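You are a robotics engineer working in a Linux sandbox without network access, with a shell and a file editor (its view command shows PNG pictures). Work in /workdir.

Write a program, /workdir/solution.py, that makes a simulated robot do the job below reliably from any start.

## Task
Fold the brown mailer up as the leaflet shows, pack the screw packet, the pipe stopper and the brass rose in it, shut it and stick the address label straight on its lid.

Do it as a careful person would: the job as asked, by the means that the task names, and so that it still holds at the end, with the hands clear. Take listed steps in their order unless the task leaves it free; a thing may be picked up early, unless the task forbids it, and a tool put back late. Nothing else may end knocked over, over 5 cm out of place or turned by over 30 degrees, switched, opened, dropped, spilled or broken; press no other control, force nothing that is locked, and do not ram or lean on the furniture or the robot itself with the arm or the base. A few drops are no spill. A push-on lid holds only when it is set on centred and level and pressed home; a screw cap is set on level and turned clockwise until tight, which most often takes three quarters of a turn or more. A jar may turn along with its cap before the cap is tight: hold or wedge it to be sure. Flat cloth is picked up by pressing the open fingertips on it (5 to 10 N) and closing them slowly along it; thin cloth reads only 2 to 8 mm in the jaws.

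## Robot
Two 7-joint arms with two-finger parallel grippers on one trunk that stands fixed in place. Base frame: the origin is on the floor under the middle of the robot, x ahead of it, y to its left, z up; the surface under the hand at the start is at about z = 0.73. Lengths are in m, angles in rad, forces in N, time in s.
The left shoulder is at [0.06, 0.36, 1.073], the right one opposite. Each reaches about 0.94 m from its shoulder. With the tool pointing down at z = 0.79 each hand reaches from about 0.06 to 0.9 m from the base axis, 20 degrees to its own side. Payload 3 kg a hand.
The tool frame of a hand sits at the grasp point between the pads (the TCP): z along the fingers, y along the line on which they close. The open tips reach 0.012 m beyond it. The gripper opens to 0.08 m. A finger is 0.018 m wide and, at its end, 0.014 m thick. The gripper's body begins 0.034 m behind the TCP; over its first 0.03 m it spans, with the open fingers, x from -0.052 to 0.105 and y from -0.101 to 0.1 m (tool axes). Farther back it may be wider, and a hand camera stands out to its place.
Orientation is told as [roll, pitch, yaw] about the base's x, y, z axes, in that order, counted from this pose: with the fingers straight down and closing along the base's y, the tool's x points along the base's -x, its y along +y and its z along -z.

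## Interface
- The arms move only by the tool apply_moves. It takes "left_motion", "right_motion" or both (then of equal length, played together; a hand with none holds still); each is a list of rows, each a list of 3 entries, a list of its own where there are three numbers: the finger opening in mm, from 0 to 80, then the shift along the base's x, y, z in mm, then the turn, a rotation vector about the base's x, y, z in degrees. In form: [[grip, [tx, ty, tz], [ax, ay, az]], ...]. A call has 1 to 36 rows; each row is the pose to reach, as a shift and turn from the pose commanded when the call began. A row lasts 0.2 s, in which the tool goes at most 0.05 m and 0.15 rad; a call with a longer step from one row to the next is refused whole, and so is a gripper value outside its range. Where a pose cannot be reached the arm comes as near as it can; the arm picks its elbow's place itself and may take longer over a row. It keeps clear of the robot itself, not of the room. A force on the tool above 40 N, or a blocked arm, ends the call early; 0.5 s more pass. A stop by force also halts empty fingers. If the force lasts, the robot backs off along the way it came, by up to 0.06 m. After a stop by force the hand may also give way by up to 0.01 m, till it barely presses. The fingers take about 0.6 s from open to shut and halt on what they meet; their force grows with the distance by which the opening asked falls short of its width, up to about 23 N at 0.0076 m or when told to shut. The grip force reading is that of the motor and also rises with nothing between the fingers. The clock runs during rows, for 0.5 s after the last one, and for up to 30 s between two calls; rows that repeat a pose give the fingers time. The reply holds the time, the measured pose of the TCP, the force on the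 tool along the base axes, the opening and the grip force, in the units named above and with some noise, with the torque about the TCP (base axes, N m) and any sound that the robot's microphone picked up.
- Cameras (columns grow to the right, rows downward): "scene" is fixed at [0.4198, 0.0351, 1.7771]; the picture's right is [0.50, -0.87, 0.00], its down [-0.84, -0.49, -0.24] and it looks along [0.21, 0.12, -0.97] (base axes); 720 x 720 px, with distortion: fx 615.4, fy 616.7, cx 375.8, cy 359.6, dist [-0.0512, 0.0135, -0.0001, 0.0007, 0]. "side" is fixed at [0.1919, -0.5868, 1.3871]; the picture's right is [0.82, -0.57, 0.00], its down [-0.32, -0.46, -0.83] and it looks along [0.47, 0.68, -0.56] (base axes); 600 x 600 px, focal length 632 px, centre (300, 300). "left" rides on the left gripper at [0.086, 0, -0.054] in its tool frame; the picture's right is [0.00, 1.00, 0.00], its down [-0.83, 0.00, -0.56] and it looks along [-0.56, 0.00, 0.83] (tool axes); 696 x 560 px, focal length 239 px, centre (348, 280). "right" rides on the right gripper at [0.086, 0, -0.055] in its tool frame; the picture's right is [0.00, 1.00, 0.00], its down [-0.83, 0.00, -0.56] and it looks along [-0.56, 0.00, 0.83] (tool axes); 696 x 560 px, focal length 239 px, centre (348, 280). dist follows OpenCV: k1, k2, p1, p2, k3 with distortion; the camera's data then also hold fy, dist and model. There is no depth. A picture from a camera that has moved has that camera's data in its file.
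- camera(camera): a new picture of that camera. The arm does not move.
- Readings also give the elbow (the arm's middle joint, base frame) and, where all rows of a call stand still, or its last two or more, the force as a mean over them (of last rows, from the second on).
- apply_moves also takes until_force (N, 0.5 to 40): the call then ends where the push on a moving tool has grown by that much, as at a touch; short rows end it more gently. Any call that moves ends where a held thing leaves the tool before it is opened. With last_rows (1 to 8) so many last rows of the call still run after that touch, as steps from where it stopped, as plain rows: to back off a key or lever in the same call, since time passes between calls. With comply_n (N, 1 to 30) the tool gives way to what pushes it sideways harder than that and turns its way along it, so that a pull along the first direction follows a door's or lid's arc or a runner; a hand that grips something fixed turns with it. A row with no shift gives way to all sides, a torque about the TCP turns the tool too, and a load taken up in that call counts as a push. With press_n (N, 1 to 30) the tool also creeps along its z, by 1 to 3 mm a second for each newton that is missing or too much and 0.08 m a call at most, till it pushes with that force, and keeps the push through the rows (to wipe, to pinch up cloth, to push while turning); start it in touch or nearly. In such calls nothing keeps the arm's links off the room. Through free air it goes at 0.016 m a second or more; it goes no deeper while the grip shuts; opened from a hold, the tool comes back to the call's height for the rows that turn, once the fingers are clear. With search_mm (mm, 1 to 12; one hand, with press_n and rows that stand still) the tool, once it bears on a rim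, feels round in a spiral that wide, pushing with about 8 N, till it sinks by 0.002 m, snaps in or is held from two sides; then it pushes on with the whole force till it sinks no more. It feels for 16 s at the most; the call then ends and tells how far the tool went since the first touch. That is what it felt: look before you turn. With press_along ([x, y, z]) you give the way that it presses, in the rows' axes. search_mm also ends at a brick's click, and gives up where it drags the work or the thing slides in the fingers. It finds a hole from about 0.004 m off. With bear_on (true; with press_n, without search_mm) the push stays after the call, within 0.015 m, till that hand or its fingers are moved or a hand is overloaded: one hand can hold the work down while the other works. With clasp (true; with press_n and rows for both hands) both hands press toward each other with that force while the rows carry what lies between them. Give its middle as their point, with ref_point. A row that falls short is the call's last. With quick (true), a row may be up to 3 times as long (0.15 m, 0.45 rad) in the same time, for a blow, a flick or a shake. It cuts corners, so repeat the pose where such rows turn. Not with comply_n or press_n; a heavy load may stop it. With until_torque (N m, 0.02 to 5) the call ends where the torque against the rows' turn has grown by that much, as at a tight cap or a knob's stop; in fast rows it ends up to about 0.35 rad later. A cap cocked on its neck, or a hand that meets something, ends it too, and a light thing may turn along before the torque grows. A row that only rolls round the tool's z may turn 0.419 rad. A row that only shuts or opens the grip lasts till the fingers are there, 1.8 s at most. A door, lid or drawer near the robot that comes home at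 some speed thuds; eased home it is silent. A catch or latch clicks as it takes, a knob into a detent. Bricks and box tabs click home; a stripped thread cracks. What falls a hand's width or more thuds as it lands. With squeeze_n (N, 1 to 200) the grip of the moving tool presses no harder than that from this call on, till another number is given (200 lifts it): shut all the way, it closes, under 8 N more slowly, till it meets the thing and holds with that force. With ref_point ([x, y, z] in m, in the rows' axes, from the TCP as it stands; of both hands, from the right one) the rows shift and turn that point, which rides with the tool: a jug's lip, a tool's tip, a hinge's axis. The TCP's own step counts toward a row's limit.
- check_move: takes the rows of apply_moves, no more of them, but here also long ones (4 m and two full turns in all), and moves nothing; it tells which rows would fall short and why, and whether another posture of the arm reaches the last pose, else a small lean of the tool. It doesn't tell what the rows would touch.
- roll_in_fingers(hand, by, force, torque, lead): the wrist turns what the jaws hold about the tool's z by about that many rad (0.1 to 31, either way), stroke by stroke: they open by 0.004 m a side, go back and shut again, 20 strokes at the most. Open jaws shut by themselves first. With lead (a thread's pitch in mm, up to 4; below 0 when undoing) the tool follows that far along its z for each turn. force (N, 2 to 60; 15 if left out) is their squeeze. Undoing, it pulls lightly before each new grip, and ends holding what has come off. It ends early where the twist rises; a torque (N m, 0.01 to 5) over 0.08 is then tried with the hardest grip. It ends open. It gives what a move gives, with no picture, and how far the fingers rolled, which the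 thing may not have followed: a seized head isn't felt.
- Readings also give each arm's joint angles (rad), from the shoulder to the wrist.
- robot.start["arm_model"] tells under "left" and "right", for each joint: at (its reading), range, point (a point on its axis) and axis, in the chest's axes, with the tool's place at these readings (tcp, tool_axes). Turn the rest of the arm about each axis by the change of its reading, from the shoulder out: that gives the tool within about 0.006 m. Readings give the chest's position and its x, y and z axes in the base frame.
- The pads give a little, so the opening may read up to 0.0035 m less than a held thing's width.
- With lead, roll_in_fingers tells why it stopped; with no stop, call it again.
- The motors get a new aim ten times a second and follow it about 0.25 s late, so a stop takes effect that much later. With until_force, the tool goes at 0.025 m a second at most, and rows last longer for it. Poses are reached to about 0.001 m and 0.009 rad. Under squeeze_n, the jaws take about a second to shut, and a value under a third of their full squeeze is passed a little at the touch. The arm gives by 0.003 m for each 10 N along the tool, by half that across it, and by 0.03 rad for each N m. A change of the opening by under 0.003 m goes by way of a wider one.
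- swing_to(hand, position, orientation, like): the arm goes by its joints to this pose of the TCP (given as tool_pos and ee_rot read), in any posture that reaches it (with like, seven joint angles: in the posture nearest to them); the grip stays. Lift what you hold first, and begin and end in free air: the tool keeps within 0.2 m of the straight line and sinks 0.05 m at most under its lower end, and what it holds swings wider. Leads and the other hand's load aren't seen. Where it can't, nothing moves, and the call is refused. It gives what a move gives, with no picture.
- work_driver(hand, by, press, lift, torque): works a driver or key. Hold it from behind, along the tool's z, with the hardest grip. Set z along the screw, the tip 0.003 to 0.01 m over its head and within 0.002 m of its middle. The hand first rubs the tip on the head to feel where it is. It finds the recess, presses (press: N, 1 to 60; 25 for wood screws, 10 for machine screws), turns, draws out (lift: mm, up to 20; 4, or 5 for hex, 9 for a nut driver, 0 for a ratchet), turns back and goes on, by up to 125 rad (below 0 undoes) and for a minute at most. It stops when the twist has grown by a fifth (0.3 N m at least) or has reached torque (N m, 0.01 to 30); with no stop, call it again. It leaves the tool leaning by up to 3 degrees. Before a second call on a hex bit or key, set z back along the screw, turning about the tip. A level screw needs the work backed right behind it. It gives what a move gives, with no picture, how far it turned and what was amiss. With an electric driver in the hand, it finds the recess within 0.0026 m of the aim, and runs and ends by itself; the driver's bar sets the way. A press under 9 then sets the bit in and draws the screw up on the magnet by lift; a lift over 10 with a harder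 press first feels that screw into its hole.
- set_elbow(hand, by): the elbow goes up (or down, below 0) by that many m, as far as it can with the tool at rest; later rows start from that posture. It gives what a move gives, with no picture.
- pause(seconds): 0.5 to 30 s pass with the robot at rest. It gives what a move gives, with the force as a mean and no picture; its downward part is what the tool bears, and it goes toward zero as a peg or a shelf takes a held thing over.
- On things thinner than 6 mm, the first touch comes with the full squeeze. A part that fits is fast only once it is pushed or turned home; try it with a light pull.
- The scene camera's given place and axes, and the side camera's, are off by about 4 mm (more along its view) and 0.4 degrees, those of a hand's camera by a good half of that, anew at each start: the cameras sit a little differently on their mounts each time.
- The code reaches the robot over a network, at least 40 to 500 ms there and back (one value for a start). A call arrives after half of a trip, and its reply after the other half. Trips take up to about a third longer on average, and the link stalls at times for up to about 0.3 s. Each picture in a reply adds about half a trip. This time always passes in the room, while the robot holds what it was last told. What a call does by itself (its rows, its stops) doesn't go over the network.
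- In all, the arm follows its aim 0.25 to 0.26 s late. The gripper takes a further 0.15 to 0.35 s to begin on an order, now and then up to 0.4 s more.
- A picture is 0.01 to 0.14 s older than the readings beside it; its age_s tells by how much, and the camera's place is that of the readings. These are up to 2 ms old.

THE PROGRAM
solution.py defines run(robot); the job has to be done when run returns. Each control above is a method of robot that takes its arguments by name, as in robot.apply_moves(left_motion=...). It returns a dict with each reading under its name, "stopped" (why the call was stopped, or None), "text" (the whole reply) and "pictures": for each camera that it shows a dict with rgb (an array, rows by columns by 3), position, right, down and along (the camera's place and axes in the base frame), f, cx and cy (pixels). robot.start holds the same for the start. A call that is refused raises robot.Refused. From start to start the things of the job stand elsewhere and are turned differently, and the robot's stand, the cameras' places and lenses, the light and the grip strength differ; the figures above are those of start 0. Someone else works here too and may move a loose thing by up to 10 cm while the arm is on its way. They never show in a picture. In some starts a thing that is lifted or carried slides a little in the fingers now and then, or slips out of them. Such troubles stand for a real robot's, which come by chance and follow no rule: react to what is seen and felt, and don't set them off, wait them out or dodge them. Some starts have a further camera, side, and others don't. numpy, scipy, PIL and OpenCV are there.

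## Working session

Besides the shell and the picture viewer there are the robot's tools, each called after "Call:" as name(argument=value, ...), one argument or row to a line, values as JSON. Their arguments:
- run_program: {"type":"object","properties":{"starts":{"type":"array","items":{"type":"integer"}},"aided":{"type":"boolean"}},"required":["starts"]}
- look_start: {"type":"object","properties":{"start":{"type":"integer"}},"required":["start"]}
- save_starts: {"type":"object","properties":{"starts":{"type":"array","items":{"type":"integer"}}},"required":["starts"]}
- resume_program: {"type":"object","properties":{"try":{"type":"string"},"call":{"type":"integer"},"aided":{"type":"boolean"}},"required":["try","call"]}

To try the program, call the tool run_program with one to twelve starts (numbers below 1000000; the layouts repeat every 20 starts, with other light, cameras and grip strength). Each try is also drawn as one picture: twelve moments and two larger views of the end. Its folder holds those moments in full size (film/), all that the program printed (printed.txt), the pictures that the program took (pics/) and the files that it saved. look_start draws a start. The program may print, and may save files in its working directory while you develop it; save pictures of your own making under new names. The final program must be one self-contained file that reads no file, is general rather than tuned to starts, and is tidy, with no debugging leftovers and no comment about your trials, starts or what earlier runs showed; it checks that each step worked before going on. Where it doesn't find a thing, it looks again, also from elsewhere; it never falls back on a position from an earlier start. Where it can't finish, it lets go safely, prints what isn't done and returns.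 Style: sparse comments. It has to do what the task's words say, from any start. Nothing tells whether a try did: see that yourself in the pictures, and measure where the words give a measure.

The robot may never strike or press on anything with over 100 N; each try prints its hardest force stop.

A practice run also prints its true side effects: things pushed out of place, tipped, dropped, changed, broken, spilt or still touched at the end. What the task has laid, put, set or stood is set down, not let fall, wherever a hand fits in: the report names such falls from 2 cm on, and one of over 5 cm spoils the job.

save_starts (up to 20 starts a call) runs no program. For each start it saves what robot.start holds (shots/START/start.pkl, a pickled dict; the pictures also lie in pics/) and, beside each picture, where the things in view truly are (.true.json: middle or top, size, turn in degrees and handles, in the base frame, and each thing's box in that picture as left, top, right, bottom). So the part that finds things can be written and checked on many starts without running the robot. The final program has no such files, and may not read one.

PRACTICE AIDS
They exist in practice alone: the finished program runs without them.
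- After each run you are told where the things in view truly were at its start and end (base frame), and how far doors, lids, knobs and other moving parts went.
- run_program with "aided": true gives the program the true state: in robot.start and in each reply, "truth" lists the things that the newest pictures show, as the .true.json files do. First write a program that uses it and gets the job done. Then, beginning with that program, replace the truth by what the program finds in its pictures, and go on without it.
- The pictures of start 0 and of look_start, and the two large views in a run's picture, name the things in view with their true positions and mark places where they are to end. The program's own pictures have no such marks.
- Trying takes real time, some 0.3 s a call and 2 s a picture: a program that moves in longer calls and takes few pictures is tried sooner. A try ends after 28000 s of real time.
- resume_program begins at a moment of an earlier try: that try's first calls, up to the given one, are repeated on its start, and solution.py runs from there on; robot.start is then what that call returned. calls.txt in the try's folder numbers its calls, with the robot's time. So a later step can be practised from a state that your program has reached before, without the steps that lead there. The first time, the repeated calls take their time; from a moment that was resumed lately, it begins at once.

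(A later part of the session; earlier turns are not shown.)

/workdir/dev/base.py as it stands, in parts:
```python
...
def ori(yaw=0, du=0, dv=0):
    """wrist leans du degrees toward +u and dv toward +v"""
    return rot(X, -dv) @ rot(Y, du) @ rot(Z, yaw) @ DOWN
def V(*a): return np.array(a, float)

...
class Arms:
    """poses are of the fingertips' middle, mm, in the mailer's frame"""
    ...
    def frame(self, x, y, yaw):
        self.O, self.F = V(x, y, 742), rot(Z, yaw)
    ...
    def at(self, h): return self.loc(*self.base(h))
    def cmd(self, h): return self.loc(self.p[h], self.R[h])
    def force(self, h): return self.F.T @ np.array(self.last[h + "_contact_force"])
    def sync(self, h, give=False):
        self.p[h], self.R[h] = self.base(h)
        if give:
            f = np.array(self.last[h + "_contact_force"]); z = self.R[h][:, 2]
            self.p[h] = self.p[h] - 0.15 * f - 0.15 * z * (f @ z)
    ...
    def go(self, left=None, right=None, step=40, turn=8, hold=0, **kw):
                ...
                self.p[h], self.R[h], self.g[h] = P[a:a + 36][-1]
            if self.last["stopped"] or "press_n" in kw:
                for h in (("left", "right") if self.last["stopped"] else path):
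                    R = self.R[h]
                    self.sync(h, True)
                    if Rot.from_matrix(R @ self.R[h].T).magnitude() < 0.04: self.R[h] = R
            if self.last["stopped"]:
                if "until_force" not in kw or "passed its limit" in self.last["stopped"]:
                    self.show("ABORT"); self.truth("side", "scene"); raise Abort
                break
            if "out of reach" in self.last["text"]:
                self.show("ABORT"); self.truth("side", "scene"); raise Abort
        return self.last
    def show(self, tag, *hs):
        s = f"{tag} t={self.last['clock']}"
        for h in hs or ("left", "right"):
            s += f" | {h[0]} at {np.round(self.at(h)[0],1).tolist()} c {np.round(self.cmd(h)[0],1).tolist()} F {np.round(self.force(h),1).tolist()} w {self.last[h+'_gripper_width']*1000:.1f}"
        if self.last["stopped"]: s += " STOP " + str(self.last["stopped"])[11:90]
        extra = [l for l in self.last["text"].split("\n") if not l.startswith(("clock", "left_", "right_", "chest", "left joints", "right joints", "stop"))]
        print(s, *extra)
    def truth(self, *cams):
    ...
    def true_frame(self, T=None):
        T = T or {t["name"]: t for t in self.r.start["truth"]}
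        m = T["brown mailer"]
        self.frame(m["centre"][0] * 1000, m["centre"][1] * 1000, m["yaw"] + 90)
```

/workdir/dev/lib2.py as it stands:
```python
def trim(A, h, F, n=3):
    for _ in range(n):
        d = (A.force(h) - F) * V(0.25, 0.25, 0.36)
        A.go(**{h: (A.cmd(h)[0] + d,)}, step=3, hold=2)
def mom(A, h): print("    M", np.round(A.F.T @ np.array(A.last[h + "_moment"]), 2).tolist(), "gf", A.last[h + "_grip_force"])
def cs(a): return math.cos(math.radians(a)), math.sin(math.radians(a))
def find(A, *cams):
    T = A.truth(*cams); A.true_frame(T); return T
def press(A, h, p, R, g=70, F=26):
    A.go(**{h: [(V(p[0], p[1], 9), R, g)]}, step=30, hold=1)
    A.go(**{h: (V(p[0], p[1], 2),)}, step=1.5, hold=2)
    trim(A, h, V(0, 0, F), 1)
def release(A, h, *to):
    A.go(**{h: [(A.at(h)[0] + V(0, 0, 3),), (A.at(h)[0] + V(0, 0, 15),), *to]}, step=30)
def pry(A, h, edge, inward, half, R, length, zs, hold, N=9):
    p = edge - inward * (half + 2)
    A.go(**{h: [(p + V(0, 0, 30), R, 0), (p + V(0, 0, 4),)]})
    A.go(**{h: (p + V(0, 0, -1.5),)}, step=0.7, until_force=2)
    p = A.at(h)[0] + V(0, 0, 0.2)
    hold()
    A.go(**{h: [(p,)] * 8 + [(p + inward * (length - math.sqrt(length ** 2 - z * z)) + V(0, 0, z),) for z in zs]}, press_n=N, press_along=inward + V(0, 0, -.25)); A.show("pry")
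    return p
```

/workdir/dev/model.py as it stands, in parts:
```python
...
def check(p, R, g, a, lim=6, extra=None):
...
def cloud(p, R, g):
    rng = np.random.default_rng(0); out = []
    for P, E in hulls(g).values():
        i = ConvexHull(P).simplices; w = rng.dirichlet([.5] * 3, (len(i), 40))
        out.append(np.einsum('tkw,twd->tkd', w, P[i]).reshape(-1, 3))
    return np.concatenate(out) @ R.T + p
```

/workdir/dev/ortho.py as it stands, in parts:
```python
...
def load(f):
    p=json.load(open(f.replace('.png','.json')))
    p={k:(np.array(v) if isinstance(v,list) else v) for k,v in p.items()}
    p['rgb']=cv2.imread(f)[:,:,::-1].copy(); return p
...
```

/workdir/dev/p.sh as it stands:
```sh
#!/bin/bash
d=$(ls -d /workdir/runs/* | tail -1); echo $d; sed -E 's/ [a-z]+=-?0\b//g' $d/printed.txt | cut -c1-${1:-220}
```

```bash
cd /workdir && sed -n '/^def main/,$p' runs/024_start7/solution.py; sed -n '/^def main/,$p' runs/025_start7/solution.py; cat runs/024_start7/printed.txt | cut -c1-200 | head -30; cat runs/025_start7/calls.txt | head -5; python3 - <<'E'
import json,numpy as np,glob
for s in range(20):
    T={}
    for f in glob.glob(f'/workdir/shots/{s}/pics/*.true.json'):
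        for t in json.load(open(f))['things']: T[t['name']]=t
    m=np.array(T['brown mailer']['centre'])*1000
    print(s,m[:2].round().tolist(),[ (np.array(T[n]['centre'])[:2]*1000-m[:2]).round().astype(int).tolist() if n in T else None for n in ('screw packet','pipe stopper','brass rose','label feeder')])
E
```

```text
def main(robot):
    A = Arms(robot); A.true_frame()
    v = -28; RR = ori(90, 0, -8); RL = ori(-90, 0, 17)
    A.go(left=(V(58, 60, 80), RL, 76), right=(V(-130, -50, 80), RR, 0))
    p = pry(A, "right", V(-110.5, v, 1.2), X, 14, RR, 59, (.7, 2, 4, 7, 10, 14, 18, 22, 26, 30, 34, 37), lambda: press(A, "left", V(58, 50), RL, 76, 32), 8); A.truth("right")
    A.go(right=[(V(-129, v, 37),), (V(-127, v, 4),)], step=20, hold=1); T = find(A, "right")
    def edge(a, ov):
        c, s = cs(a)
        return (V(-51.4 - 59 * c - 1.5 * s - 14, v, 1.5 + 59 * s - ov),)
    A.go(right=[edge(12, 10)] * 4 + [edge(a, 10) for a in range(15, 58, 3)], press_n=5, press_along=X); A.show("arc"); A.truth("right")
    A.go(right=[edge(a, 12) for a in range(65, 91, 5)], step=6, hold=1); A.show("arc"); T = find(A, "right")
    A.go(right=[edge(a, 12) for a in (70, 50, 35)] + [(V(-118, v, 60),)], step=15)
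    release(A, "left", (V(0, 190, 100),)); T = find(A, "left")
    A.go(right=[(V(-25, 0, 65),), (V(-25, 0, 8),), (V(-40, 0, 8),), (V(-92, 0, 8),)], step=15, hold=1); T = find(A, "left")
    A.go(right=[(V(-25, 0, 9),), (V(-25, 0, 70),)], step=25)
    A.go(right=[(V(100, -70, 120), ori(45)), (V(274, -10, 60), ori(0), 0)])
    A.go(left=(V(5, 50, 70), RL, 76))
    p = pry(A, "right", V(262.5, -10, 0), -X, 9, ori(0), 200, (1, 2.5, 5, 9, 14, 21, 29, 38, 47, 56, 65, 73, 80), lambda: press(A, "left", V(5, 50), RL, 76, 32), 8); A.truth("right", "left")
    A.go(right=[(V(276, -10, 80),), (V(276, -10, 20),)], step=25, hold=1); T = find(A, "right", "left")
    release(A, "left", (V(0, 190, 100),)); T = find(A, "left")
def main(robot):
    A = Arms(robot); A.frame(446, -42, -1)
    v = -28; RR = ori(90, 0, -8); RS = ori(-90, 0, 15)
    A.go(right=[(V(200, -40, 120), ori(45)), (V(-120, v, 90), RR), (V(-120, v, 24),)], left=(V(3, 172, 50), RS, 70))
    press(A, "left", V(3, 172), RS, 70, 30)
    def push(a):
        c, s = cs(a)
        if a <= 90: return (V(-51.4 - 59 * c - 1.5 * s - 14, v, 1.5 + 59 * s - 13),)
        return (V(-51.4 - 47 * c - 1.5 * s - 14, v, 1.5 + 47 * s - 1.5 * c + 1.2),)
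    A.go(right=[push(a) for a in list(range(35, 91, 5)) + list(range(100, 141, 10))], step=10, hold=1); A.show("140", "right"); A.truth("right")
    A.go(right=(A.cmd("right")[0] + V(3, 0, -11),), step=3, hold=1); A.show("press", "right"); A.truth("right")
    A.go(right=[push(a) for a in (140, 120, 100, 80)] + [(V(-90, v, 80),)], step=15); release(A, "left"); find(A, "right")
    v = 20
    A.go(right=[(V(100, -70, 120), ori(45)), (V(274, v, 60), ori(0), 0)])
    p = pry(A, "right", V(262.5, v, 0), -X, 9, ori(0), 189, (1, 2.5, 5, 9, 14, 21, 29, 38, 47, 56, 66, 76, 86, 96, 106, 115, 123, 130), lambda: press(A, "left", V(3, 172), RS, 70, 32), 6); A.truth("right", "left")
    A.go(right=[(V(276, v, 125),), (V(276, v, 3),)], step=25, hold=1); T = find(A, "right", "left")
    if T['brown mailer lid']['now'] < 1: return
    A.go(right=[(V(272, v, 3),)] * 5 + [(V(272 - 195 + math.sqrt(195 ** 2 - (z + 10) ** 2), v, 3 + z),) for z in (1, 3, 6, 10, 15, 21, 28, 36, 45, 55, 65, 75, 85, 95, 105, 115)], press_n=3, press_along=[-1, 0, 0]); A.show("lift2"); A.truth("right", "left")
    def end(a, R=204):
        c, s = cs(a)
        return (V(51.4 + R * c + 1.5 * s + 9, v, 1.5 + R * s - 16),)
    A.go(right=[end(a) for a in range(45, 91, 5)], step=20, hold=1); A.show("90"); A.truth("right", "left")
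    A.go(right=[(V(30, v, 180), ori(0, 12)), (V(10, v, 150), ori(0, 25))], step=15, hold=1); A.show("110"); A.truth("side", "left")
    for z in (80, 55, 44):
        A.go(right=[(V(8, v, z),)], step=12, hold=2); A.show("down", "right"); A.truth("left")
    A.truth("side")
    A.go(right=[(V(8, v, 110),), (V(40, v, 180),), (V(90, v, 230),)], step=15, hold=2); A.truth("left", "side")
pry t=16.6 | l at [61.0, 49.7, 5.5] c [57.4, 50.3, -6.2] F [-1.7, 1.6, 24.4] w 76.7 | r at [-108.7, -29.2, 35.6] c [-107.7, -28.9, 36.2] F [-5.7, -1.8, -2.0] w 0.2
   T: bw=0 fw=34 lbe=0 liw=-0 llw=0 low=0 lwt=-0 l=0 rfe=0 box [4.0, 0.0, 1.0] yaw 1.0 tilt 0
   T: bw=-0 fw=11 lbe=0 liw=-0 llw=0 low=0 lwt=-0 l=0 rfe=0 box [4.0, 0.0, 1.0] yaw 1.0 tilt 0
arc t=23.1 | l at [58.2, 48.6, 5.5] c [54.3, 49.4, -6.2] F [0.1, 0.9, 23.7] w 76.7 | r at [-103.1, -28.3, 40.0] c [-102.5, -28.3, 40.4] F [-3.4, 0.3, -1.3] w 0.2
   T: bw=0 fw=50 lbe=0 lfe=0 llw=0 low=0 lwt=-0 l=0 rfe=0 box [-0.0, -1.0, 1.0] yaw 1.0 tilt 0
arc t=25.5 | l at [58.3, 48.6, 5.5] c [54.3, 49.4, -6.2] F [0.2, 0.1, 23.4] w 76.7 | r at [-66.2, -27.4, 50.2] c [-66.9, -28.0, 48.5] F [-2.9, -0.0, 3.0] w 0.2
   T: bw=-0 fw=90 lbe=0 lfe=0 llw=0 low=0 lwt=-0 l=0 rfe=0 box [-0.0, -1.0, 1.0] yaw 1.0 tilt 0
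   T: fw=44 lbe=0 lfe=0 liw=-0 low=0 lwt=-0 rfe=-0 riw=-0 row=0 rwt=-0 box [0.0, 1.0, 1.0] yaw 1.0 tilt 0
   T: bw=-0 fw=37 lbe=0 lfe=0 liw=-0 low=0 lwt=-0 rfe=-0 row=0 rwt=-0 box [-45.0, -1.0, 2.0] yaw 0.0 tilt 0
pry t=54.4 | l at [5.8, 48.5, 5.4] c [4.9, 49.8, -7.4] F [-7.4, 2.1, 31.4] w 76.2 | r at [252.9, -10.6, 81.0] c [251.7, -10.4, 80.6] F [7.2, -1.6, 1.3] w 0.2
   T: bw=9 fw=37 lbe=0 lfe=0 liw=-0 low=0 lwt=-0 l=16 tf=6 box [-1.0, 0.0, 1.0] yaw -1.0 tilt 0
   T: bw=0 fw=37 lbe=0 lfe=0 liw=-0 low=0 lwt=-0 l=0 tf=0 box [-1.0, 0.0, 1.0] yaw -1.0 tilt 0
   T: lbe=0 lfe=0 liw=-0 llw=0 low=0 lwt=-0 l=0 rlw=0 tf=0 box [0.0, 0.0, 1.0] yaw -1.0 tilt 0
1 3.3 s apply_moves
2 4.5 s apply_moves
3 6.9 s apply_moves
4 8.3 s apply_moves
5 10.3 s apply_moves
0 [585.0, -14.0] [[78, 384], [70, 303], [177, 175], [115, -300]]
1 [388.0, -40.0] [[192, 322], [214, 188], [81, 375], [116, -300]]
2 [538.0, -140.0] [[75, 355], [241, 272], [148, 344], [116, -300]]
3 [435.0, -121.0] [[39, 351], [247, 157], [142, 218], [116, -300]]
4 [538.0, -40.0] [[186, 319], [203, 237], [2, 301], [116, -300]]
5 [491.0, -40.0] [[168, 170], [-42, 304], [99, 195], [116, -299]]
6 [488.0, 60.0] [[112, 187], [54, 349], [122, 272], None]
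7 [488.0, -40.0] [[217, 350], [13, 344], [107, 292], [116, -300]]
8 [438.0, -40.0] [[85, 264], [-23, 340], [211, 340], [116, -300]]
9 [538.0, -40.0] [[181, 316], [60, 365], [-38, 325], [116, -300]]
10 [488.0, 10.0] [[265, 305], [-67, 313], [56, 330], [116, -300]]
11 [443.0, -21.0] [[249, 210], [88, 315], [163, 315], [114, -365]]
12 [486.0, -77.0] [[104, 212], [29, 306], [257, 281], [118, -299]]
13 [488.0, 31.0] [[123, 190], [164, 278], [19, 341], [115, -300]]
14 [588.0, -40.0] [[146, 302], [242, 148], [248, 293], [116, -300]]
15 [388.0, 10.0] [[271, 299], [240, 182], [75, 364], [116, -300]]
16 [538.0, -140.0] [[-36, 243], [135, 196], [244, 165], [116, -300]]
17 [488.0, -140.0] [[-60, 318], [200, 227], [-69, 245], [116, -300]]
18 [488.0, -40.0] [[116, 294], [245, 332], [-37, 278], [116, -300]]
19 [588.0, -90.0] [[125, 208], [-45, 250], [64, 379], [116, -300]]
```

```bash
cd /workdir && python3 - <<'E'
s=open('dev/lib2.py').read()
s=s.replace('''    A.go(**{h: [(A.at(h)[0] + V(0, 0, 3),), (A.at(h)[0] + V(0, 0, 15),), *to]}, step=30)
''','''    A.go(**{h: [(A.at(h)[0] + V(0, 0, 3),), (A.at(h)[0] + V(0, 0, 25),)]}, step=30, hold=1)
    R = A.R[h]; A.sync(h); A.R[h] = R
    if to: A.go(**{h: list(to)})
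''')
s=s.replace('''[(V(p[0], p[1], 9), R, g)]}, step=30, hold=1)''','''[(V(p[0], p[1], 25), R, g), (V(p[0], p[1], 14),), (V(p[0], p[1], 10),)]}, step=30, hold=1)''')
open('dev/lib2.py','w').write(s)
E
cat > dev/e2.py <<'E'
def main(robot):
    A = Arms(robot); A.frame(450, -42, 0)
    v = 20; RS = ori(-90, 0, 15)
    release(A, "left")
    A.go(right=[(V(275, v, 100), ori(0), 0), (V(274, v, 15),)])
    press(A, "left", V(3, 172), RS, 70, 32)
    L = 192
    A.go(right=[(V(270, v, 15),)] * 8 + [(V(270 - math.sqrt(L * L - 26 ** 2) + math.sqrt(L ** 2 - (z + 26) ** 2), v, 15 + z),) for z in (1, 3, 6, 10, 15, 21, 28, 36, 45, 55, 65, 75, 85, 95, 104, 112, 120, 127)], press_n=5, press_along=[-1, 0, 0]); A.show("lift2"); T = A.truth("right", "left")
    if T['brown mailer lid']['now'] < 8: return
    def end(a, R=204):
        c, s = cs(a)
        return (V(51.4 + R * c + 1.5 * s + 9, v, 1.5 + R * s - 18),)
    A.go(right=[end(a) for a in range(55, 91, 5)], step=20, hold=1); A.show("90"); A.truth("right", "left")
    A.go(right=[(V(20, v, 180),), (V(-20, v, 170),)], step=15, hold=1); A.show("110"); A.truth("side", "left")
    for p in (V(0, v, 100), V(10, v, 55), V(12, v, 44), V(12, v, 36)):
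        A.go(right=[(p,)], step=12, hold=2); A.show("down", "right"); A.truth("left")
    A.truth("side")
    A.go(right=[(V(8, v, 110),), (V(40, v, 180),), (V(110, v, 230),)], step=15, hold=2); A.truth("left", "side")
    release(A, "left")
E
cat dev/base.py dev/lib2.py dev/e2.py > solution.py
```

```text
(no output)
```

Call:
resume_program(
  try="025_start7",
  call=77,
  aided=true,
)

```text
start 7: the program ran to its end; ended at 153 s after 27 calls; force stops 0; side effects: none; picture: runs/027_start7/film.png
truly, at the start (base frame, m): brown mailer middle [0.488, -0.04, 0.743], turned -90.0 degrees; screw packet middle [0.705, 0.31, 0.75], turned 72.0 degrees; brown mailer inside top [0.492, -0.04, 0.745], turned -90.0 degrees; pipe stopper middle [0.501, 0.304, 0.75], turned 102.0 degrees; brass rose middle [0.595, 0.252, 0.75], turned -63.0 degrees; address label middle [0.543, -0.34, 0.817], turned -90.0 degrees; label feeder middle [0.604, -0.34, 0.779], turned -90.0 degrees; brown mailer right back ear middle [0.568, -0.147, 0.743], turned to 0.0 degrees (shut 90.0, open 0.0); brown mailer right lid wing middle [0.649, -0.138, 0.743], turned to 0.0 degrees (shut 90.0, open 0.0); brown mailer right inner wall middle [0.488, -0.223, 0.743], turned to -0.0 degrees (shut 90.0, open 0.0); brown mailer right wall top middle [0.488, -0.191, 0.743], turned to -0.0 degrees (shut 90.0, open 0.0); brown mailer right outer wall middle [0.488, -0.158, 0.743], turned to 0.0 degrees (shut 90.0, open 0.0); brown mailer back wall middle [0.569, -0.04, 0.743], turned to -0.0 degrees (shut 90.0, open 0.0); brown mailer lid middle [0.648, -0.04, 0.743], turned to -0.0 degrees (shut 90.0, open 0.0); brown mailer left inner wall middle [0.488, 0.143, 0.743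], turned to -0.0 degrees (shut 90.0, open 0.0); teal job board middle [0.563, -0.04, 0.736], turned -90.0 degrees
truly, at the end (base frame, m): brown mailer middle [0.452, -0.042, 0.744], turned -90.0 degrees; screw packet middle [0.706, 0.31, 0.75], turned 72.0 degrees; brown mailer inside top [0.456, -0.042, 0.745], turned -90.0 degrees; brass rose middle [0.595, 0.252, 0.75], turned -63.0 degrees; address label middle [0.543, -0.34, 0.817], turned -90.0 degrees; brown mailer left inner wall middle [0.452, 0.141, 0.743], turned to 0.8 degrees (shut 90.0, open 0.0); brown mailer left wall top middle [0.452, 0.109, 0.744], turned to -0.8 degrees (shut 90.0, open 0.0); brown mailer left outer wall middle [0.452, 0.076, 0.744], turned to 0.0 degrees (shut 90.0, open 0.0); brown mailer left front ear middle [0.392, 0.066, 0.77], turned to -0.7 degrees (shut 90.0, open 0.0); brown mailer left back ear middle [0.527, 0.065, 0.758], turned to 0.1 degrees (shut 90.0, open 0.0); brown mailer tuck flap middle [0.505, -0.042, 0.891], turned to 0.8 degrees (shut 90.0, open 0.0); brown mailer left lid wing middle [0.535, 0.056, 0.821], turned to -1.1 degrees (shut 90.0, open 0.0); brown mailer lid middle [0.534, -0.042, 0.821], turned to 80.2 degrees (shut 90.0, open 0.0); brown mailer front wall middle [0.392, -0.042, 0.771], turned to 73.1 degrees (shut 90.0, open 0.0); brown mailer back wall middle [0.528, -0.042, 0.759], turned to 32.0 degrees (shut 90.0, open 0.0); brown mailer right lid wing middle [0.534, -0.141, 0.821], turned to -1.1 degrees (shut 90.0, open 0.0)
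truly, parts that move: brown mailer right back ear turns from 90 (shut) to 0 (open) degrees: 0 at the start, 0 to 0 on the way, 0 at the end; brown mailer right lid wing turns from 90 (shut) to 0 (open) degrees: 0 at the start, -1.1 to 0.2 on the way, -1.1 at the end; brown mailer right inner wall turns from 90 (shut) to 0 (open) degrees: -0 at the start, -0 to -0 on the way, -0 at the end; brown mailer right wall top turns from 90 (shut) to 0 (open) degrees: -0 at the start, -0 to -0 on the way, -0 at the end; brown mailer right outer wall turns from 90 (shut) to 0 (open) degrees: 0 at the start, 0 to 0 on the way, 0 at the end; brown mailer back wall turns from 90 (shut) to 0 (open) degrees: -0 at the start, -0 to 68.2 on the way, 32 at the end; brown mailer lid turns from 90 (shut) to 0 (open) degrees: -0 at the start, -0 to 139.7 on the way, 80.2 at the end; brown mailer left inner wall turns from 90 (shut) to 0 (open) degrees: -0 at the start, -0 to 1 on the way, 0.8 at the end
lift2 t=133.8 | l at [3.3, 170.9, 5.0] c [2.1, 171.9, -6.5] F [-3.0, 1.2, 27.9] w 69.7 | r at [214.2, 21.2, 140.8] c [213.9, 21.2, 140.8] F [2.0, -0.2, -0.1] w 0.2
   T: fw=76 lbe=0 lfe=-1 liw=1 llw=0 low=-1 lwt=0 l=20 rlw=0 tf=5 box [0.0, 0.0, 2.0] yaw -1.0 tilt 0
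90 t=136.8 | l at [3.4, 170.9, 5.0] c [2.1, 171.9, -6.5] F [-3.6, 0.2, 28.6] w 69.7 | r at [62.6, 19.5, 187.0] c [61.9, 20.0, 187.5] F [0.6, -0.1, 0.6] w 0.2
   T: bw=46 fw=76 lbe=0 lfe=-1 liw=1 llw=0 low=-1 lwt=0 l=58 rlw=0 tf=5 box [-1.0, 0.0, 2.0] yaw -1.0 tilt 0
110 t=139.2 | l at [3.9, 170.7, 5.0] c [2.1, 171.9, -6.5] F [-3.5, 0.6, 28.3] w 69.7 | r at [-19.4, 19.1, 169.8] c [-20.0, 20.0, 170.0] F [0.9, 0.0, 0.0] w 0.2
   T: bw=68 fw=76 lbe=0 lfe=-1 liw=1 llw=0 low=-0 lwt=-1 l=62 rlw=0 tf=5 box [-1.0, 0.0, 2.0] yaw -1.0 tilt 0
down t=142.1 | r at [0.9, 20.5, 99.7] c [0.0, 20.0, 100.0] F [0.5, -0.4, 1.3] w 0.2
   T: bw=44 fw=76 lbe=0 lfe=-1 liw=1 llw=0 low=-0 lwt=-1 l=107 rlw=0 tf=3 box [0.0, 0.0, 1.0] yaw -1.0 tilt 0
down t=144.1 | r at [9.5, 19.6, 55.5] c [10.0, 20.0, 55.0] F [0.4, 1.2, 1.8] w 0.2
   T: bw=37 fw=76 lbe=0 lfe=-1 liw=1 llw=0 low=-0 lwt=-1 l=133 rlw=0 tf=2 box [0.0, 0.0, 1.0] yaw -1.0 tilt 0
down t=145.5 | r at [10.2, 20.2, 44.7] c [12.0, 20.0, 44.0] F [-2.5, 1.2, 3.2] w 0.2
   T: bw=43 fw=76 lbe=0 lfe=-1 liw=1 llw=-3 low=-0 lwt=-1 l=136 tf=1 box [1.0, 0.0, 1.0] yaw 0.0 tilt 0
down t=146.9 | r at [9.8, 20.3, 39.3] c [12.0, 20.0, 36.0] F [-5.2, -1.6, 8.2] w 0.2
   T: bw=45 fw=73 lbe=0 lfe=-1 liw=1 llw=-8 low=0 lwt=-1 l=140 tf=1 box [2.0, 0.0, 1.0] yaw 0.0 tilt 0
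   T: bw=45 fw=73 lbe=0 lfe=-1 liw=1 llw=-9 low=0 lwt=-1 l=140 tf=1 box [2.0, 0.0, 1.0] yaw 0.0 tilt 0
   T: bw=32 fw=73 lbe=0 lfe=-1 liw=1 llw=-1 low=-0 lwt=-1 l=80 rlw=-1 tf=1 box [2.0, 0.0, 1.0] yaw 0.0 tilt 0
```

```bash
cd /workdir
cat > dev/s1.py <<'E'
SIDE = {"left": 1, "right": -1}
OTHER = {"left": "right", "right": "left"}
def out(h, lean=0, du=0):
    """closing along u, camera on the outside"""
    return ori(-90 * SIDE[h], du, lean * SIDE[h])
def park(A, *hs):
    A.go(**{h: [(A.cmd(h)[0] * V(1, 1, 0) + V(0, 0, max(130, A.cmd(h)[0][2])),), (V(20, 200 * SIDE[h], 150), out(h))] for h in hs})
class Flap:
    def __init__(self, hinge, n, length, half):
        self.H, self.n, self.L, self.half = V(*hinge, 0), V(*n, 0), length, half
    def tip(self, a, lap=12):
        c, s = cs(a)
        if a <= 90: return self.H + self.n * (self.L * c + 1.5 * s + self.half) + Z * (1.5 + self.L * s - lap)
        r = self.L - 12
        return self.H + self.n * (r * c + 1.5 * s + self.half) + Z * (1.5 + r * s - 1.5 * c)
def raise_flap(A, h, f, R, spot, Rh, to, cam=None):
    o = OTHER[h]
    A.go(**{h: [(f.tip(0) * V(1, 1, 0) + f.n * 2 + Z * 90, R, 0)], o: [(V(*spot, 90), Rh, 76)]})
    zs = [f.L * k for k in (.012, .035, .07, .12, .17, .24, .3, .37, .44, .51, .575, .625)]
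    pry(A, h, f.H + f.n * f.L, -f.n, f.half, R, f.L, zs, lambda: press(A, o, spot, Rh, 76, 32), 8); A.truth(h)
    p = f.H + f.n * (f.L + f.half + 4)
    A.go(**{h: [(p + Z * 37,), (p + Z * 4,)]}, step=20, hold=1); find(A, h)
    A.go(**{h: [(f.tip(12, 10),)] * 5 + [(f.tip(a, 10),) for a in range(15, 58, 3)]}, press_n=5, press_along=-f.n)
    A.go(**{h: [(f.tip(a),) for a in range(65, to + 1, 5)]}, step=6, hold=1); A.show("top"); A.truth(h)
    A.go(**{h: [(f.tip(a),) for a in range(to - 10, 40, -15)] + [(f.tip(40) + f.n * 6 + Z * 50,)]}, step=15)
    release(A, o, (V(*spot, 90),)); find(A, h)
def front(A):
    f = Flap((-51.4, -28), (-1, 0), 59, 14)
    raise_flap(A, "right", f, out("right", 8), (58, 50), out("left", 17), 90)
    A.go(left=(V(3, 172, 60), out("left", 15)), right=(f.tip(30) + f.n * 4,))
    press(A, "left", V(3, 172), out("left", 15), 70, 30)
    A.go(right=[(f.tip(a),) for a in list(range(35, 91, 5)) + list(range(100, 141, 10))], step=10)
    A.go(right=(A.cmd("right")[0] + V(3, 0, -12),), step=3, hold=1); A.show("press", "right"); A.truth("right")
    A.go(right=[(f.tip(a),) for a in (140, 120, 100, 80)] + [(V(-90, -28, 90),)], step=15); release(A, "left", (V(3, 172, 90),)); find(A, "right")
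def tuck(A):
    raise_flap(A, "right", Flap((210, -28), (1, 0), 52.5, 14), out("right", 8), (88, 55), out("left", 17), 120)
def wing(A, h):
    s = SIDE[h]
    park(A, "left", "right")
    raise_flap(A, h, Flap((171, 77 * s), (0, s), 51, 9), ori(90 * s), (80, -62 * s), out(OTHER[h], 17), 155)
def main(robot):
    A = Arms(robot); A.true_frame()
    front(A); tuck(A); wing(A, "right"); wing(A, "left"); park(A, "left", "right"); find(A, "scene", "side")
E
cat dev/base.py dev/lib2.py dev/s1.py > solution.py; python3 - <<'E'
import sys; sys.path.insert(0,'/workdir/dev')
from model import *
exec(open('/workdir/dev/lib2.py').read()); exec(open('/workdir/dev/s1.py').read())
from scipy.spatial import cKDTree
def hh(a,b): return round(cKDTree(cloud(*a)).query(cloud(*b))[0].min(),1)
f=Flap((210,-28),(1,0),52.5,14); H=(V(88,55,5.5),out('left',17),76)
for a in (0,60,90,105,120): print(a,check(*H,dict(front=80,tuck=a),3),'|',hh(H,(f.tip(a),out('right',8),0)))
f=Flap((171,-77),(0,-1),51,9); H=(V(80,62,5.5),out('left',17),76)
for a in (0,60,90,120,155): print(a,check(*H,dict(front=80,tuck=64,wingR=a),3),'|',check(f.tip(a,0 if a==0 else 12),ori(-90),0,dict(front=80,tuck=64,wingR=a),3),hh(H,(f.tip(a),ori(-90),0)))
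H=(V(80,-62,5.5),out('right',17),76); print(check(*H,dict(front=80,tuck=64,wingR=90),3))
E
```

```text
0 f-tip/floor:-0.4 f-tip/back:-0.1 f+tip/lid:-0.0 f+tip/board:2.9 f-tip/board:2.9 | 67.9
60 f-tip/floor:-0.4 f-tip/back:-0.1 f+tip/lid:-0.0 f+tip/board:2.9 f-tip/board:2.9 | 62.8
90 f-tip/floor:-0.4 f-tip/back:-0.1 f+tip/lid:-0.0 f+tip/board:2.9 f-tip/board:2.9 | 47.7
105 f-tip/floor:-0.4 f-tip/back:-0.1 f+tip/lid:-0.0 f+tip/board:2.9 f-tip/board:2.9 | 43.7
120 f-tip/floor:-0.4 f-tip/back:-0.1 f+tip/lid:-0.0 f+tip/board:2.9 f-tip/board:2.9 | 41.1
0 f+tip/lid:-0.2 f-tip/floor:0.0 f+tip/board:2.9 f-tip/board:2.9 | f+tip/wingR:-1.5 f-tip/wingR:-1.5 f+tip/board:1.5 f-tip/board:1.5 81.2
60 f+tip/lid:-0.2 f-tip/floor:0.0 f+tip/board:2.9 f-tip/board:2.9 | f+tip/wingR:-0.2 f-tip/wingR:-0.2 f+up/wingR:2.5 f-up/wingR:2.5 60.1
90 f+tip/lid:-0.2 f-tip/floor:0.0 f+tip/board:2.9 f-tip/board:2.9 | f+tip/wingR:-0.0 f-tip/wingR:-0.0 f+up/wingR:2.5 f-up/wingR:2.5 37.3
120 f+tip/lid:-0.2 f-tip/floor:0.0 f+tip/board:2.9 f-tip/board:2.9 | f+tip/wingR:-0.3 f-tip/wingR:-0.3 18.2
155 f+tip/lid:-0.2 f-tip/floor:0.0 f+tip/board:2.9 f-tip/board:2.9 | f+tip/wingR:0.1 f-tip/wingR:0.1 1.0
f-up/wingR:-6.7 body/wingR:-4.8 f-tip/wingR:-0.9 f+tip/floor:-0.2 f-tip/lid:0.1 f-tip/board:2.9 f+tip/board:2.9
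```

```bash
cd /workdir && python3 - <<'E'
s=open('dev/s1.py').read()
s=s.replace('''def raise_flap(A, h, f, R, spot, Rh, to, cam=None):''','''def raise_flap(A, h, f, R, spot, Rh, to, Rend=None):''')
s=s.replace('''[(f.tip(a),) for a in range(65, to + 1, 5)]}, step=6''','''[(f.tip(a), Rend if a > 90 else None) for a in range(65, to + 1, 5)]}, step=6''')
s=s.replace('''    raise_flap(A, h, Flap((171, 77 * s), (0, s), 51, 9), ori(90 * s), (80, -62 * s), out(OTHER[h], 17), 155)''','''    f = Flap((171, 77 * s), (0, s), 51, 9)
    if s < 0: raise_flap(A, h, f, ori(-90), (78, 72), out("left", 20), 155, ori(-100))
    else: raise_flap(A, h, f, ori(-90), (78, -36), out("right", 10), 155)''')
open('dev/s1.py','w').write(s)
E
cat dev/base.py dev/lib2.py dev/s1.py > solution.py; cat > dev/hh.py <<'E'
import sys; sys.path.insert(0,'/workdir/dev')
from model import *
exec(open('/workdir/dev/lib2.py').read()); exec(open('/workdir/dev/s1.py').read())
from scipy.spatial import cKDTree
def hh(a,b): return round(cKDTree(cloud(*a)).query(cloud(*b))[0].min(),1)
def ck(p,R,g,a,lim=3,skip='tip'): return ' '.join(w for w in check(p,R,g,a,lim).split() if not (skip and skip in w))
E
python3 - <<'E'
exec(open('/workdir/dev/hh.py').read())
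f=Flap((171,-77),(0,-1),51,9); H=(V(78,72,6),out('left',20),76)
for a in (90,120,155): print(a,ck(*H,dict(front=80,tuck=64,wingR=a)),'|',hh(H,(f.tip(a),ori(-100),0)))
f=Flap((171,77),(0,1),51,9);H=(V(78,-36,4.5),out('right',10),76); print(ck(*H,dict(front=80,tuck=64,wingR=95)),hh(H,(f.tip(155),ori(-90),0)))
E
```

```text
90  | 53.3
120  | 33.5
155  | 14.6
 24.7
```

Call:
run_program(
  starts=[8],
  aided=true,
)

```text
start 8: the program ran to its end; ended at 8 s after 5 calls; force stops 1, the hardest at 40 N; side effects: none; picture: runs/028_start8/film.png
truly, at the start (base frame, m): brown mailer middle [0.438, -0.04, 0.743], turned -90.0 degrees; screw packet middle [0.523, 0.224, 0.75], turned -109.0 degrees; brown mailer inside top [0.442, -0.04, 0.745], turned -90.0 degrees; pipe stopper middle [0.415, 0.3, 0.75], turned -7.0 degrees; brass rose middle [0.649, 0.3, 0.75], turned -109.0 degrees; address label middle [0.493, -0.34, 0.817], turned -90.0 degrees; brown mailer left inner wall middle [0.438, 0.143, 0.743], turned to -0.0 degrees (shut 90.0, open 0.0); brown mailer right lid wing middle [0.599, -0.138, 0.743], turned to 0.0 degrees (shut 90.0, open 0.0); brown mailer left wall top middle [0.438, 0.111, 0.743], turned to -0.0 degrees (shut 90.0, open 0.0); brown mailer right back ear middle [0.518, -0.147, 0.743], turned to 0.0 degrees (shut 90.0, open 0.0); label feeder middle [0.554, -0.34, 0.779], turned -90.0 degrees; brown mailer left outer wall middle [0.438, 0.078, 0.743], turned to 0.0 degrees (shut 90.0, open 0.0); brown mailer lid middle [0.598, -0.04, 0.743], turned to -0.0 degrees (shut 90.0, open 0.0); brown mailer tuck flap middle [0.674, -0.04, 0.743], turned to -0.0 degrees (shut 90.0, open 0.0); brown mailer left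 back ear middle [0.518, 0.068, 0.743], turned to 0.0 degrees (shut 90.0, open 0.0); brown mailer back wall middle [0.519, -0.04, 0.743], turned to -0.0 degrees (shut 90.0, open 0.0)
truly, at the end (base frame, m): brown mailer middle [0.445, -0.039, 0.744], turned -90.0 degrees; screw packet middle [0.523, 0.224, 0.75], turned -109.0 degrees; brown mailer inside top [0.449, -0.039, 0.745], turned -90.0 degrees; pipe stopper middle [0.415, 0.3, 0.75], turned -7.0 degrees; brass rose middle [0.649, 0.3, 0.75], turned -109.0 degrees; address label middle [0.493, -0.34, 0.817], turned -90.0 degrees; brown mailer front wall middle [0.365, -0.04, 0.744], turned to -0.0 degrees (shut 90.0, open 0.0); brown mailer right front ear middle [0.366, -0.147, 0.744], turned to 0.0 degrees (shut 90.0, open 0.0); brown mailer back wall middle [0.526, -0.039, 0.743], turned to 0.0 degrees (shut 90.0, open 0.0); brown mailer left back ear middle [0.524, 0.069, 0.743], turned to 0.0 degrees (shut 90.0, open 0.0); teal job board middle [0.513, -0.04, 0.736], turned -90.0 degrees; brown mailer left outer wall middle [0.445, 0.079, 0.744], turned to 0.0 degrees (shut 90.0, open 0.0); brown mailer left front ear middle [0.365, 0.068, 0.744], turned to -0.0 degrees (shut 90.0, open 0.0); brown mailer left wall top middle [0.445, 0.112, 0.744], turned to 0.0 degrees (shut 90.0, open 0.0); brown mailer left lid wing middle [0.605, 0.06, 0.743], turned to 0.0 degrees (shut 90.0, open 0.0); brown mailer lid middle [0.606, -0.039, 0.743], turned to 0.0 degrees (shut 90.0, open 0.0)
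truly, parts that move: brown mailer left inner wall turns from 90 (shut) to 0 (open) degrees: -0 at the start, -0 to -0 on the way, -0 at the end; brown mailer right lid wing turns from 90 (shut) to 0 (open) degrees: 0 at the start, 0 to 0 on the way, 0 at the end; brown mailer left wall top turns from 90 (shut) to 0 (open) degrees: -0 at the start, -0 to -0 on the way, 0 at the end; brown mailer right back ear turns from 90 (shut) to 0 (open) degrees: 0 at the start, 0 to 0 on the way, 0 at the end; brown mailer left outer wall turns from 90 (shut) to 0 (open) degrees: 0 at the start, 0 to 0 on the way, 0 at the end; brown mailer lid turns from 90 (shut) to 0 (open) degrees: -0 at the start, -0 to -0 on the way, 0 at the end; brown mailer tuck flap turns from 90 (shut) to 0 (open) degrees: -0 at the start, -0 to -0 on the way, -0 at the end; brown mailer left back ear turns from 90 (shut) to 0 (open) degrees: 0 at the start, 0 to 0 on the way, 0 at the end
ABORT t=6.7 | l at [59.1, 50.6, 90.2] c [59.0, 50.6, 90.4] F [0.5, 0.1, -0.6] w 76.1 | r at [-126.2, -28.8, 1.5] c [-126.1, -28.7, 1.5] F [-1.0, -0.4, 0.1] w 14.1 STOP row 6 (right hand): the force on the tool passed its limit at 40 N (the reading
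   T: bw=0 fw=-0 lbe=0 lfe=-0 llw=0 low=0 lwt=0 l=0 rfe=0 box [7.0, 1.0, 2.0] yaw 0.0 tilt 0
```

```bash
cd /workdir && cat runs/028_start8/calls.txt; cat > dev/e2.py <<'E'
def main(robot):
    A = Arms(robot); A.true_frame()
    A.go(left=(V(0, 200, 150),))
    for k, (lean, step) in enumerate([(8, .7)] * 4 + [(0, .7)] * 4 + [(8, .35)] * 4 + [(0, .35)] * 4):
        p = V(-90 + 12 * k, -160 if k < 2 or k > 12 else -230, 0); z0 = 9 * math.sin(math.radians(lean))
        if k > 8: p = V(150 + 5 * k, -150, 0)
        A.go(right=[(A.cmd("right")[0] * V(1, 1, 0) + Z * 40,), (p + Z * 40, ori(90 if k < 9 else -90, 0, -lean), 0), (p + Z * (z0 + 3),)], hold=2)
        a = A.at("right")[0] - A.cmd("right")[0]; w = A.last["right_gripper_width"]
        try: A.go(right=(p + Z * (z0 - 1.5),), step=step, until_force=2)
        except Abort: pass
        print(k, lean, step, "err", a.round(1), "w0", round(w * 1000, 1), "z", round(A.at("right")[0][2] - z0, 2), "F", A.force("right").round(1), "w", round(A.last["right_gripper_width"] * 1000, 1), str(A.last["stopped"])[:70])
E
cat dev/base.py dev/lib2.py dev/e2.py > solution.py
```

```text
1 3.4 s apply_moves
2 4.8 s apply_moves
3 6.7 s apply_moves
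4 7.0 s camera
5 7.6 s camera
```

Call:
run_program(
  starts=[8],
  aided=true,
)

```text
start 8: the program ran to its end; ended at 9 s after 4 calls; force stops 1, the hardest at 40 N; side effects: none; picture: runs/029_start8/film.png
truly, at the start (base frame, m): brown mailer middle [0.438, -0.04, 0.743], turned -90.0 degrees; screw packet middle [0.523, 0.224, 0.75], turned -109.0 degrees; brown mailer inside top [0.442, -0.04, 0.745], turned -90.0 degrees; pipe stopper middle [0.415, 0.3, 0.75], turned -7.0 degrees; brass rose middle [0.649, 0.3, 0.75], turned -109.0 degrees; address label middle [0.493, -0.34, 0.817], turned -90.0 degrees; brown mailer left inner wall middle [0.438, 0.143, 0.743], turned to -0.0 degrees (shut 90.0, open 0.0); brown mailer right lid wing middle [0.599, -0.138, 0.743], turned to 0.0 degrees (shut 90.0, open 0.0); brown mailer left wall top middle [0.438, 0.111, 0.743], turned to -0.0 degrees (shut 90.0, open 0.0); brown mailer right back ear middle [0.518, -0.147, 0.743], turned to 0.0 degrees (shut 90.0, open 0.0); label feeder middle [0.554, -0.34, 0.779], turned -90.0 degrees; brown mailer left outer wall middle [0.438, 0.078, 0.743], turned to 0.0 degrees (shut 90.0, open 0.0); brown mailer lid middle [0.598, -0.04, 0.743], turned to -0.0 degrees (shut 90.0, open 0.0); brown mailer tuck flap middle [0.674, -0.04, 0.743], turned to -0.0 degrees (shut 90.0, open 0.0); brown mailer left back ear middle [0.518, 0.068, 0.743], turned to 0.0 degrees (shut 90.0, open 0.0); brown mailer back wall middle [0.519, -0.04, 0.743], turned to -0.0 degrees (shut 90.0, open 0.0)
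truly, at the end (base frame, m): brown mailer middle [0.438, -0.04, 0.743], turned -90.0 degrees; screw packet middle [0.523, 0.224, 0.75], turned -109.0 degrees; brown mailer inside top [0.442, -0.04, 0.745], turned -90.0 degrees; pipe stopper middle [0.415, 0.3, 0.75], turned -7.0 degrees; brass rose middle [0.649, 0.3, 0.75], turned -109.0 degrees; address label middle [0.493, -0.34, 0.817], turned -90.0 degrees; brown mailer right front ear middle [0.358, -0.147, 0.743], turned to -0.0 degrees (shut 90.0, open 0.0); brown mailer right wall top middle [0.438, -0.191, 0.743], turned to -0.0 degrees (shut 90.0, open 0.0); brown mailer right inner wall middle [0.438, -0.223, 0.743], turned to -0.0 degrees (shut 90.0, open 0.0); brown mailer right outer wall middle [0.438, -0.158, 0.743], turned to 0.0 degrees (shut 90.0, open 0.0); brown mailer left inner wall middle [0.438, 0.143, 0.743], turned to -0.0 degrees (shut 90.0, open 0.0); brown mailer front wall middle [0.357, -0.04, 0.743], turned to 0.0 degrees (shut 90.0, open 0.0); brown mailer left wall top middle [0.438, 0.111, 0.743], turned to -0.0 degrees (shut 90.0, open 0.0); brown mailer right back ear middle [0.518, -0.147, 0.743], turned to 0.0 degrees (shut 90.0, open 0.0); brown mailer left outer wall middle [0.438, 0.078, 0.743], turned to -0.0 degrees (shut 90.0, open 0.0); brown mailer left back ear middle [0.518, 0.068, 0.743], turned to 0.0 degrees (shut 90.0, open 0.0)
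truly, parts that move: brown mailer left inner wall turns from 90 (shut) to 0 (open) degrees: -0 at the start, -0 to -0 on the way, -0 at the end; brown mailer right lid wing turns from 90 (shut) to 0 (open) degrees: 0 at the start, 0 to 0 on the way, 0 at the end; brown mailer left wall top turns from 90 (shut) to 0 (open) degrees: -0 at the start, -0 to -0 on the way, -0 at the end; brown mailer right back ear turns from 90 (shut) to 0 (open) degrees: 0 at the start, 0 to 0 on the way, 0 at the end; brown mailer left outer wall turns from 90 (shut) to 0 (open) degrees: 0 at the start, 0 to 0 on the way, -0 at the end; brown mailer lid turns from 90 (shut) to 0 (open) degrees: -0 at the start, -0 to -0 on the way, -0 at the end; brown mailer tuck flap turns from 90 (shut) to 0 (open) degrees: -0 at the start, -0 to -0 on the way, -0 at the end; brown mailer left back ear turns from 90 (shut) to 0 (open) degrees: 0 at the start, 0 to 0 on the way, 0 at the end
ABORT t=8.1 | l at [0.3, 198.8, 150.4] c [0.3, 198.8, 150.3] F [-0.2, 0.0, 0.4] w 80.0 | r at [-89.9, -160.6, 1.9] c [-89.8, -160.6, 2.0] F [-0.6, 0.1, -0.2] w 0.0 STOP row 23 (right hand): the force on the tool passed its limit at 40 N (the readin
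   T: fw=0 lbe=0 liw=-0 low=-0 lwt=-0 rbe=0 rfe=-0 riw=-0 row=0 rwt=-0 box [0.0, 0.0, 1.0] yaw 0.0 tilt 0
```

```bash
cd /workdir && dev/p.sh 200
```

```text
/workdir/runs/029_start8
ABORT t=8.1 | l at [0.3, 198.8, 150.4] c [0.3, 198.8, 150.3] F [-0.2, 0.0, 0.4] w 80.0 | r at [-89.9, -160.6, 1.9] c [-89.8, -160.6, 2.0] F [-0.6, 0.1, -0.2] w 0.0 STOP row 23 (right hand): the force 
   T: box [0.0, 0.0, 1.0] yaw 0.0 tilt 0
```

```bash
cd /workdir && sed -i 's/(p + Z \* (z0 + 3),)\], hold=2)/*[(p + Z * (z0 + z),) for z in (22, 12, 7, 4, 3)]], hold=1)/' dev/e2.py && cat dev/base.py dev/lib2.py dev/e2.py | sed 's/self.show("ABORT"); self.truth("side", "scene"); raise/raise/' > solution.py
```

```text
(no output)
```

Call:
run_program(
  starts=[8],
)

```text
start 8: the program crashed; ended at 0 s after 0 calls; force stops 0; side effects: none; picture: runs/030_start8/film.png
truly, at the start (base frame, m): brown mailer middle [0.438, -0.04, 0.743], turned -90.0 degrees; screw packet middle [0.523, 0.224, 0.75], turned -109.0 degrees; brown mailer inside top [0.442, -0.04, 0.745], turned -90.0 degrees; pipe stopper middle [0.415, 0.3, 0.75], turned -7.0 degrees; brass rose middle [0.649, 0.3, 0.75], turned -109.0 degrees; address label middle [0.493, -0.34, 0.817], turned -90.0 degrees; brown mailer left inner wall middle [0.438, 0.143, 0.743], turned to -0.0 degrees (shut 90.0, open 0.0); brown mailer right lid wing middle [0.599, -0.138, 0.743], turned to 0.0 degrees (shut 90.0, open 0.0); brown mailer left wall top middle [0.438, 0.111, 0.743], turned to -0.0 degrees (shut 90.0, open 0.0); brown mailer right back ear middle [0.518, -0.147, 0.743], turned to 0.0 degrees (shut 90.0, open 0.0); label feeder middle [0.554, -0.34, 0.779], turned -90.0 degrees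; brown mailer left outer wall middle [0.438, 0.078, 0.743], turned to 0.0 degrees (shut 90.0, open 0.0); brown mailer lid middle [0.598, -0.04, 0.743], turned to -0.0 degrees (shut 90.0, open 0.0); brown mailer tuck flap middle [0.674, -0.04, 0.743], turned to -0.0 degrees (shut 90.0, open 0.0); brown mailer left back ear middle [0.518, 0.068, 0.743], turned to 0.0 degrees (shut 90.0, open 0.0); brown mailer back wall middle [0.519, -0.04, 0.743], turned to -0.0 degrees (shut 90.0, open 0.0)
truly, at the end (base frame, m): brown mailer middle [0.438, -0.04, 0.743], turned -90.0 degrees; screw packet middle [0.523, 0.224, 0.75], turned -109.0 degrees; brown mailer inside top [0.442, -0.04, 0.745], turned -90.0 degrees; pipe stopper middle [0.415, 0.3, 0.75], turned -7.0 degrees; brass rose middle [0.649, 0.3, 0.75], turned -109.0 degrees; address label middle [0.493, -0.34, 0.817], turned -90.0 degrees; brown mailer left inner wall middle [0.438, 0.143, 0.743], turned to -0.0 degrees (shut 90.0, open 0.0); brown mailer right lid wing middle [0.599, -0.138, 0.743], turned to 0.0 degrees (shut 90.0, open 0.0); brown mailer left wall top middle [0.438, 0.111, 0.743], turned to -0.0 degrees (shut 90.0, open 0.0); brown mailer right back ear middle [0.518, -0.147, 0.743], turned to 0.0 degrees (shut 90.0, open 0.0); label feeder middle [0.554, -0.34, 0.779], turned -90.0 degrees; brown mailer left outer wall middle [0.438, 0.078, 0.743], turned to 0.0 degrees (shut 90.0, open 0.0); brown mailer lid middle [0.598, -0.04, 0.743], turned to -0.0 degrees (shut 90.0, open 0.0); brown mailer tuck flap middle [0.674, -0.04, 0.743], turned to -0.0 degrees (shut 90.0, open 0.0); brown mailer left back ear middle [0.518, 0.068, 0.743], turned to 0.0 degrees (shut 90.0, open 0.0); brown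 mailer back wall middle [0.519, -0.04, 0.743], turned to -0.0 degrees (shut 90.0, open 0.0)
truly, parts that move: brown mailer left inner wall turns from 90 (shut) to 0 (open) degrees: -0 at the start, -0 to -0 on the way, -0 at the end; brown mailer right lid wing turns from 90 (shut) to 0 (open) degrees: 0 at the start, 0 to 0 on the way, 0 at the end; brown mailer left wall top turns from 90 (shut) to 0 (open) degrees: -0 at the start, -0 to -0 on the way, -0 at the end; brown mailer right back ear turns from 90 (shut) to 0 (open) degrees: 0 at the start, 0 to 0 on the way, 0 at the end; brown mailer left outer wall turns from 90 (shut) to 0 (open) degrees: 0 at the start, 0 to 0 on the way, 0 at the end; brown mailer lid turns from 90 (shut) to 0 (open) degrees: -0 at the start, -0 to -0 on the way, -0 at the end; brown mailer tuck flap turns from 90 (shut) to 0 (open) degrees: -0 at the start, -0 to -0 on the way, -0 at the end; brown mailer left back ear turns from 90 (shut) to 0 (open) degrees: 0 at the start, 0 to 0 on the way, 0 at the end
Traceback (most recent call last):
  File "solution.py", line 18, in run
    try: main(robot)
         ~~~~^^^^^^^
  File "solution.py", line 132, in main
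    A = Arms(robot); A.true_frame()
                     ~~~~~~~~~~~~^^
  File "solution.py", line 104, in true_frame
    T = T or {t["name"]: t for t in self.r.start["truth"]}
                                    ~~~~~~~~~~~~^^^^^^^^^
KeyError: 'truth'
```

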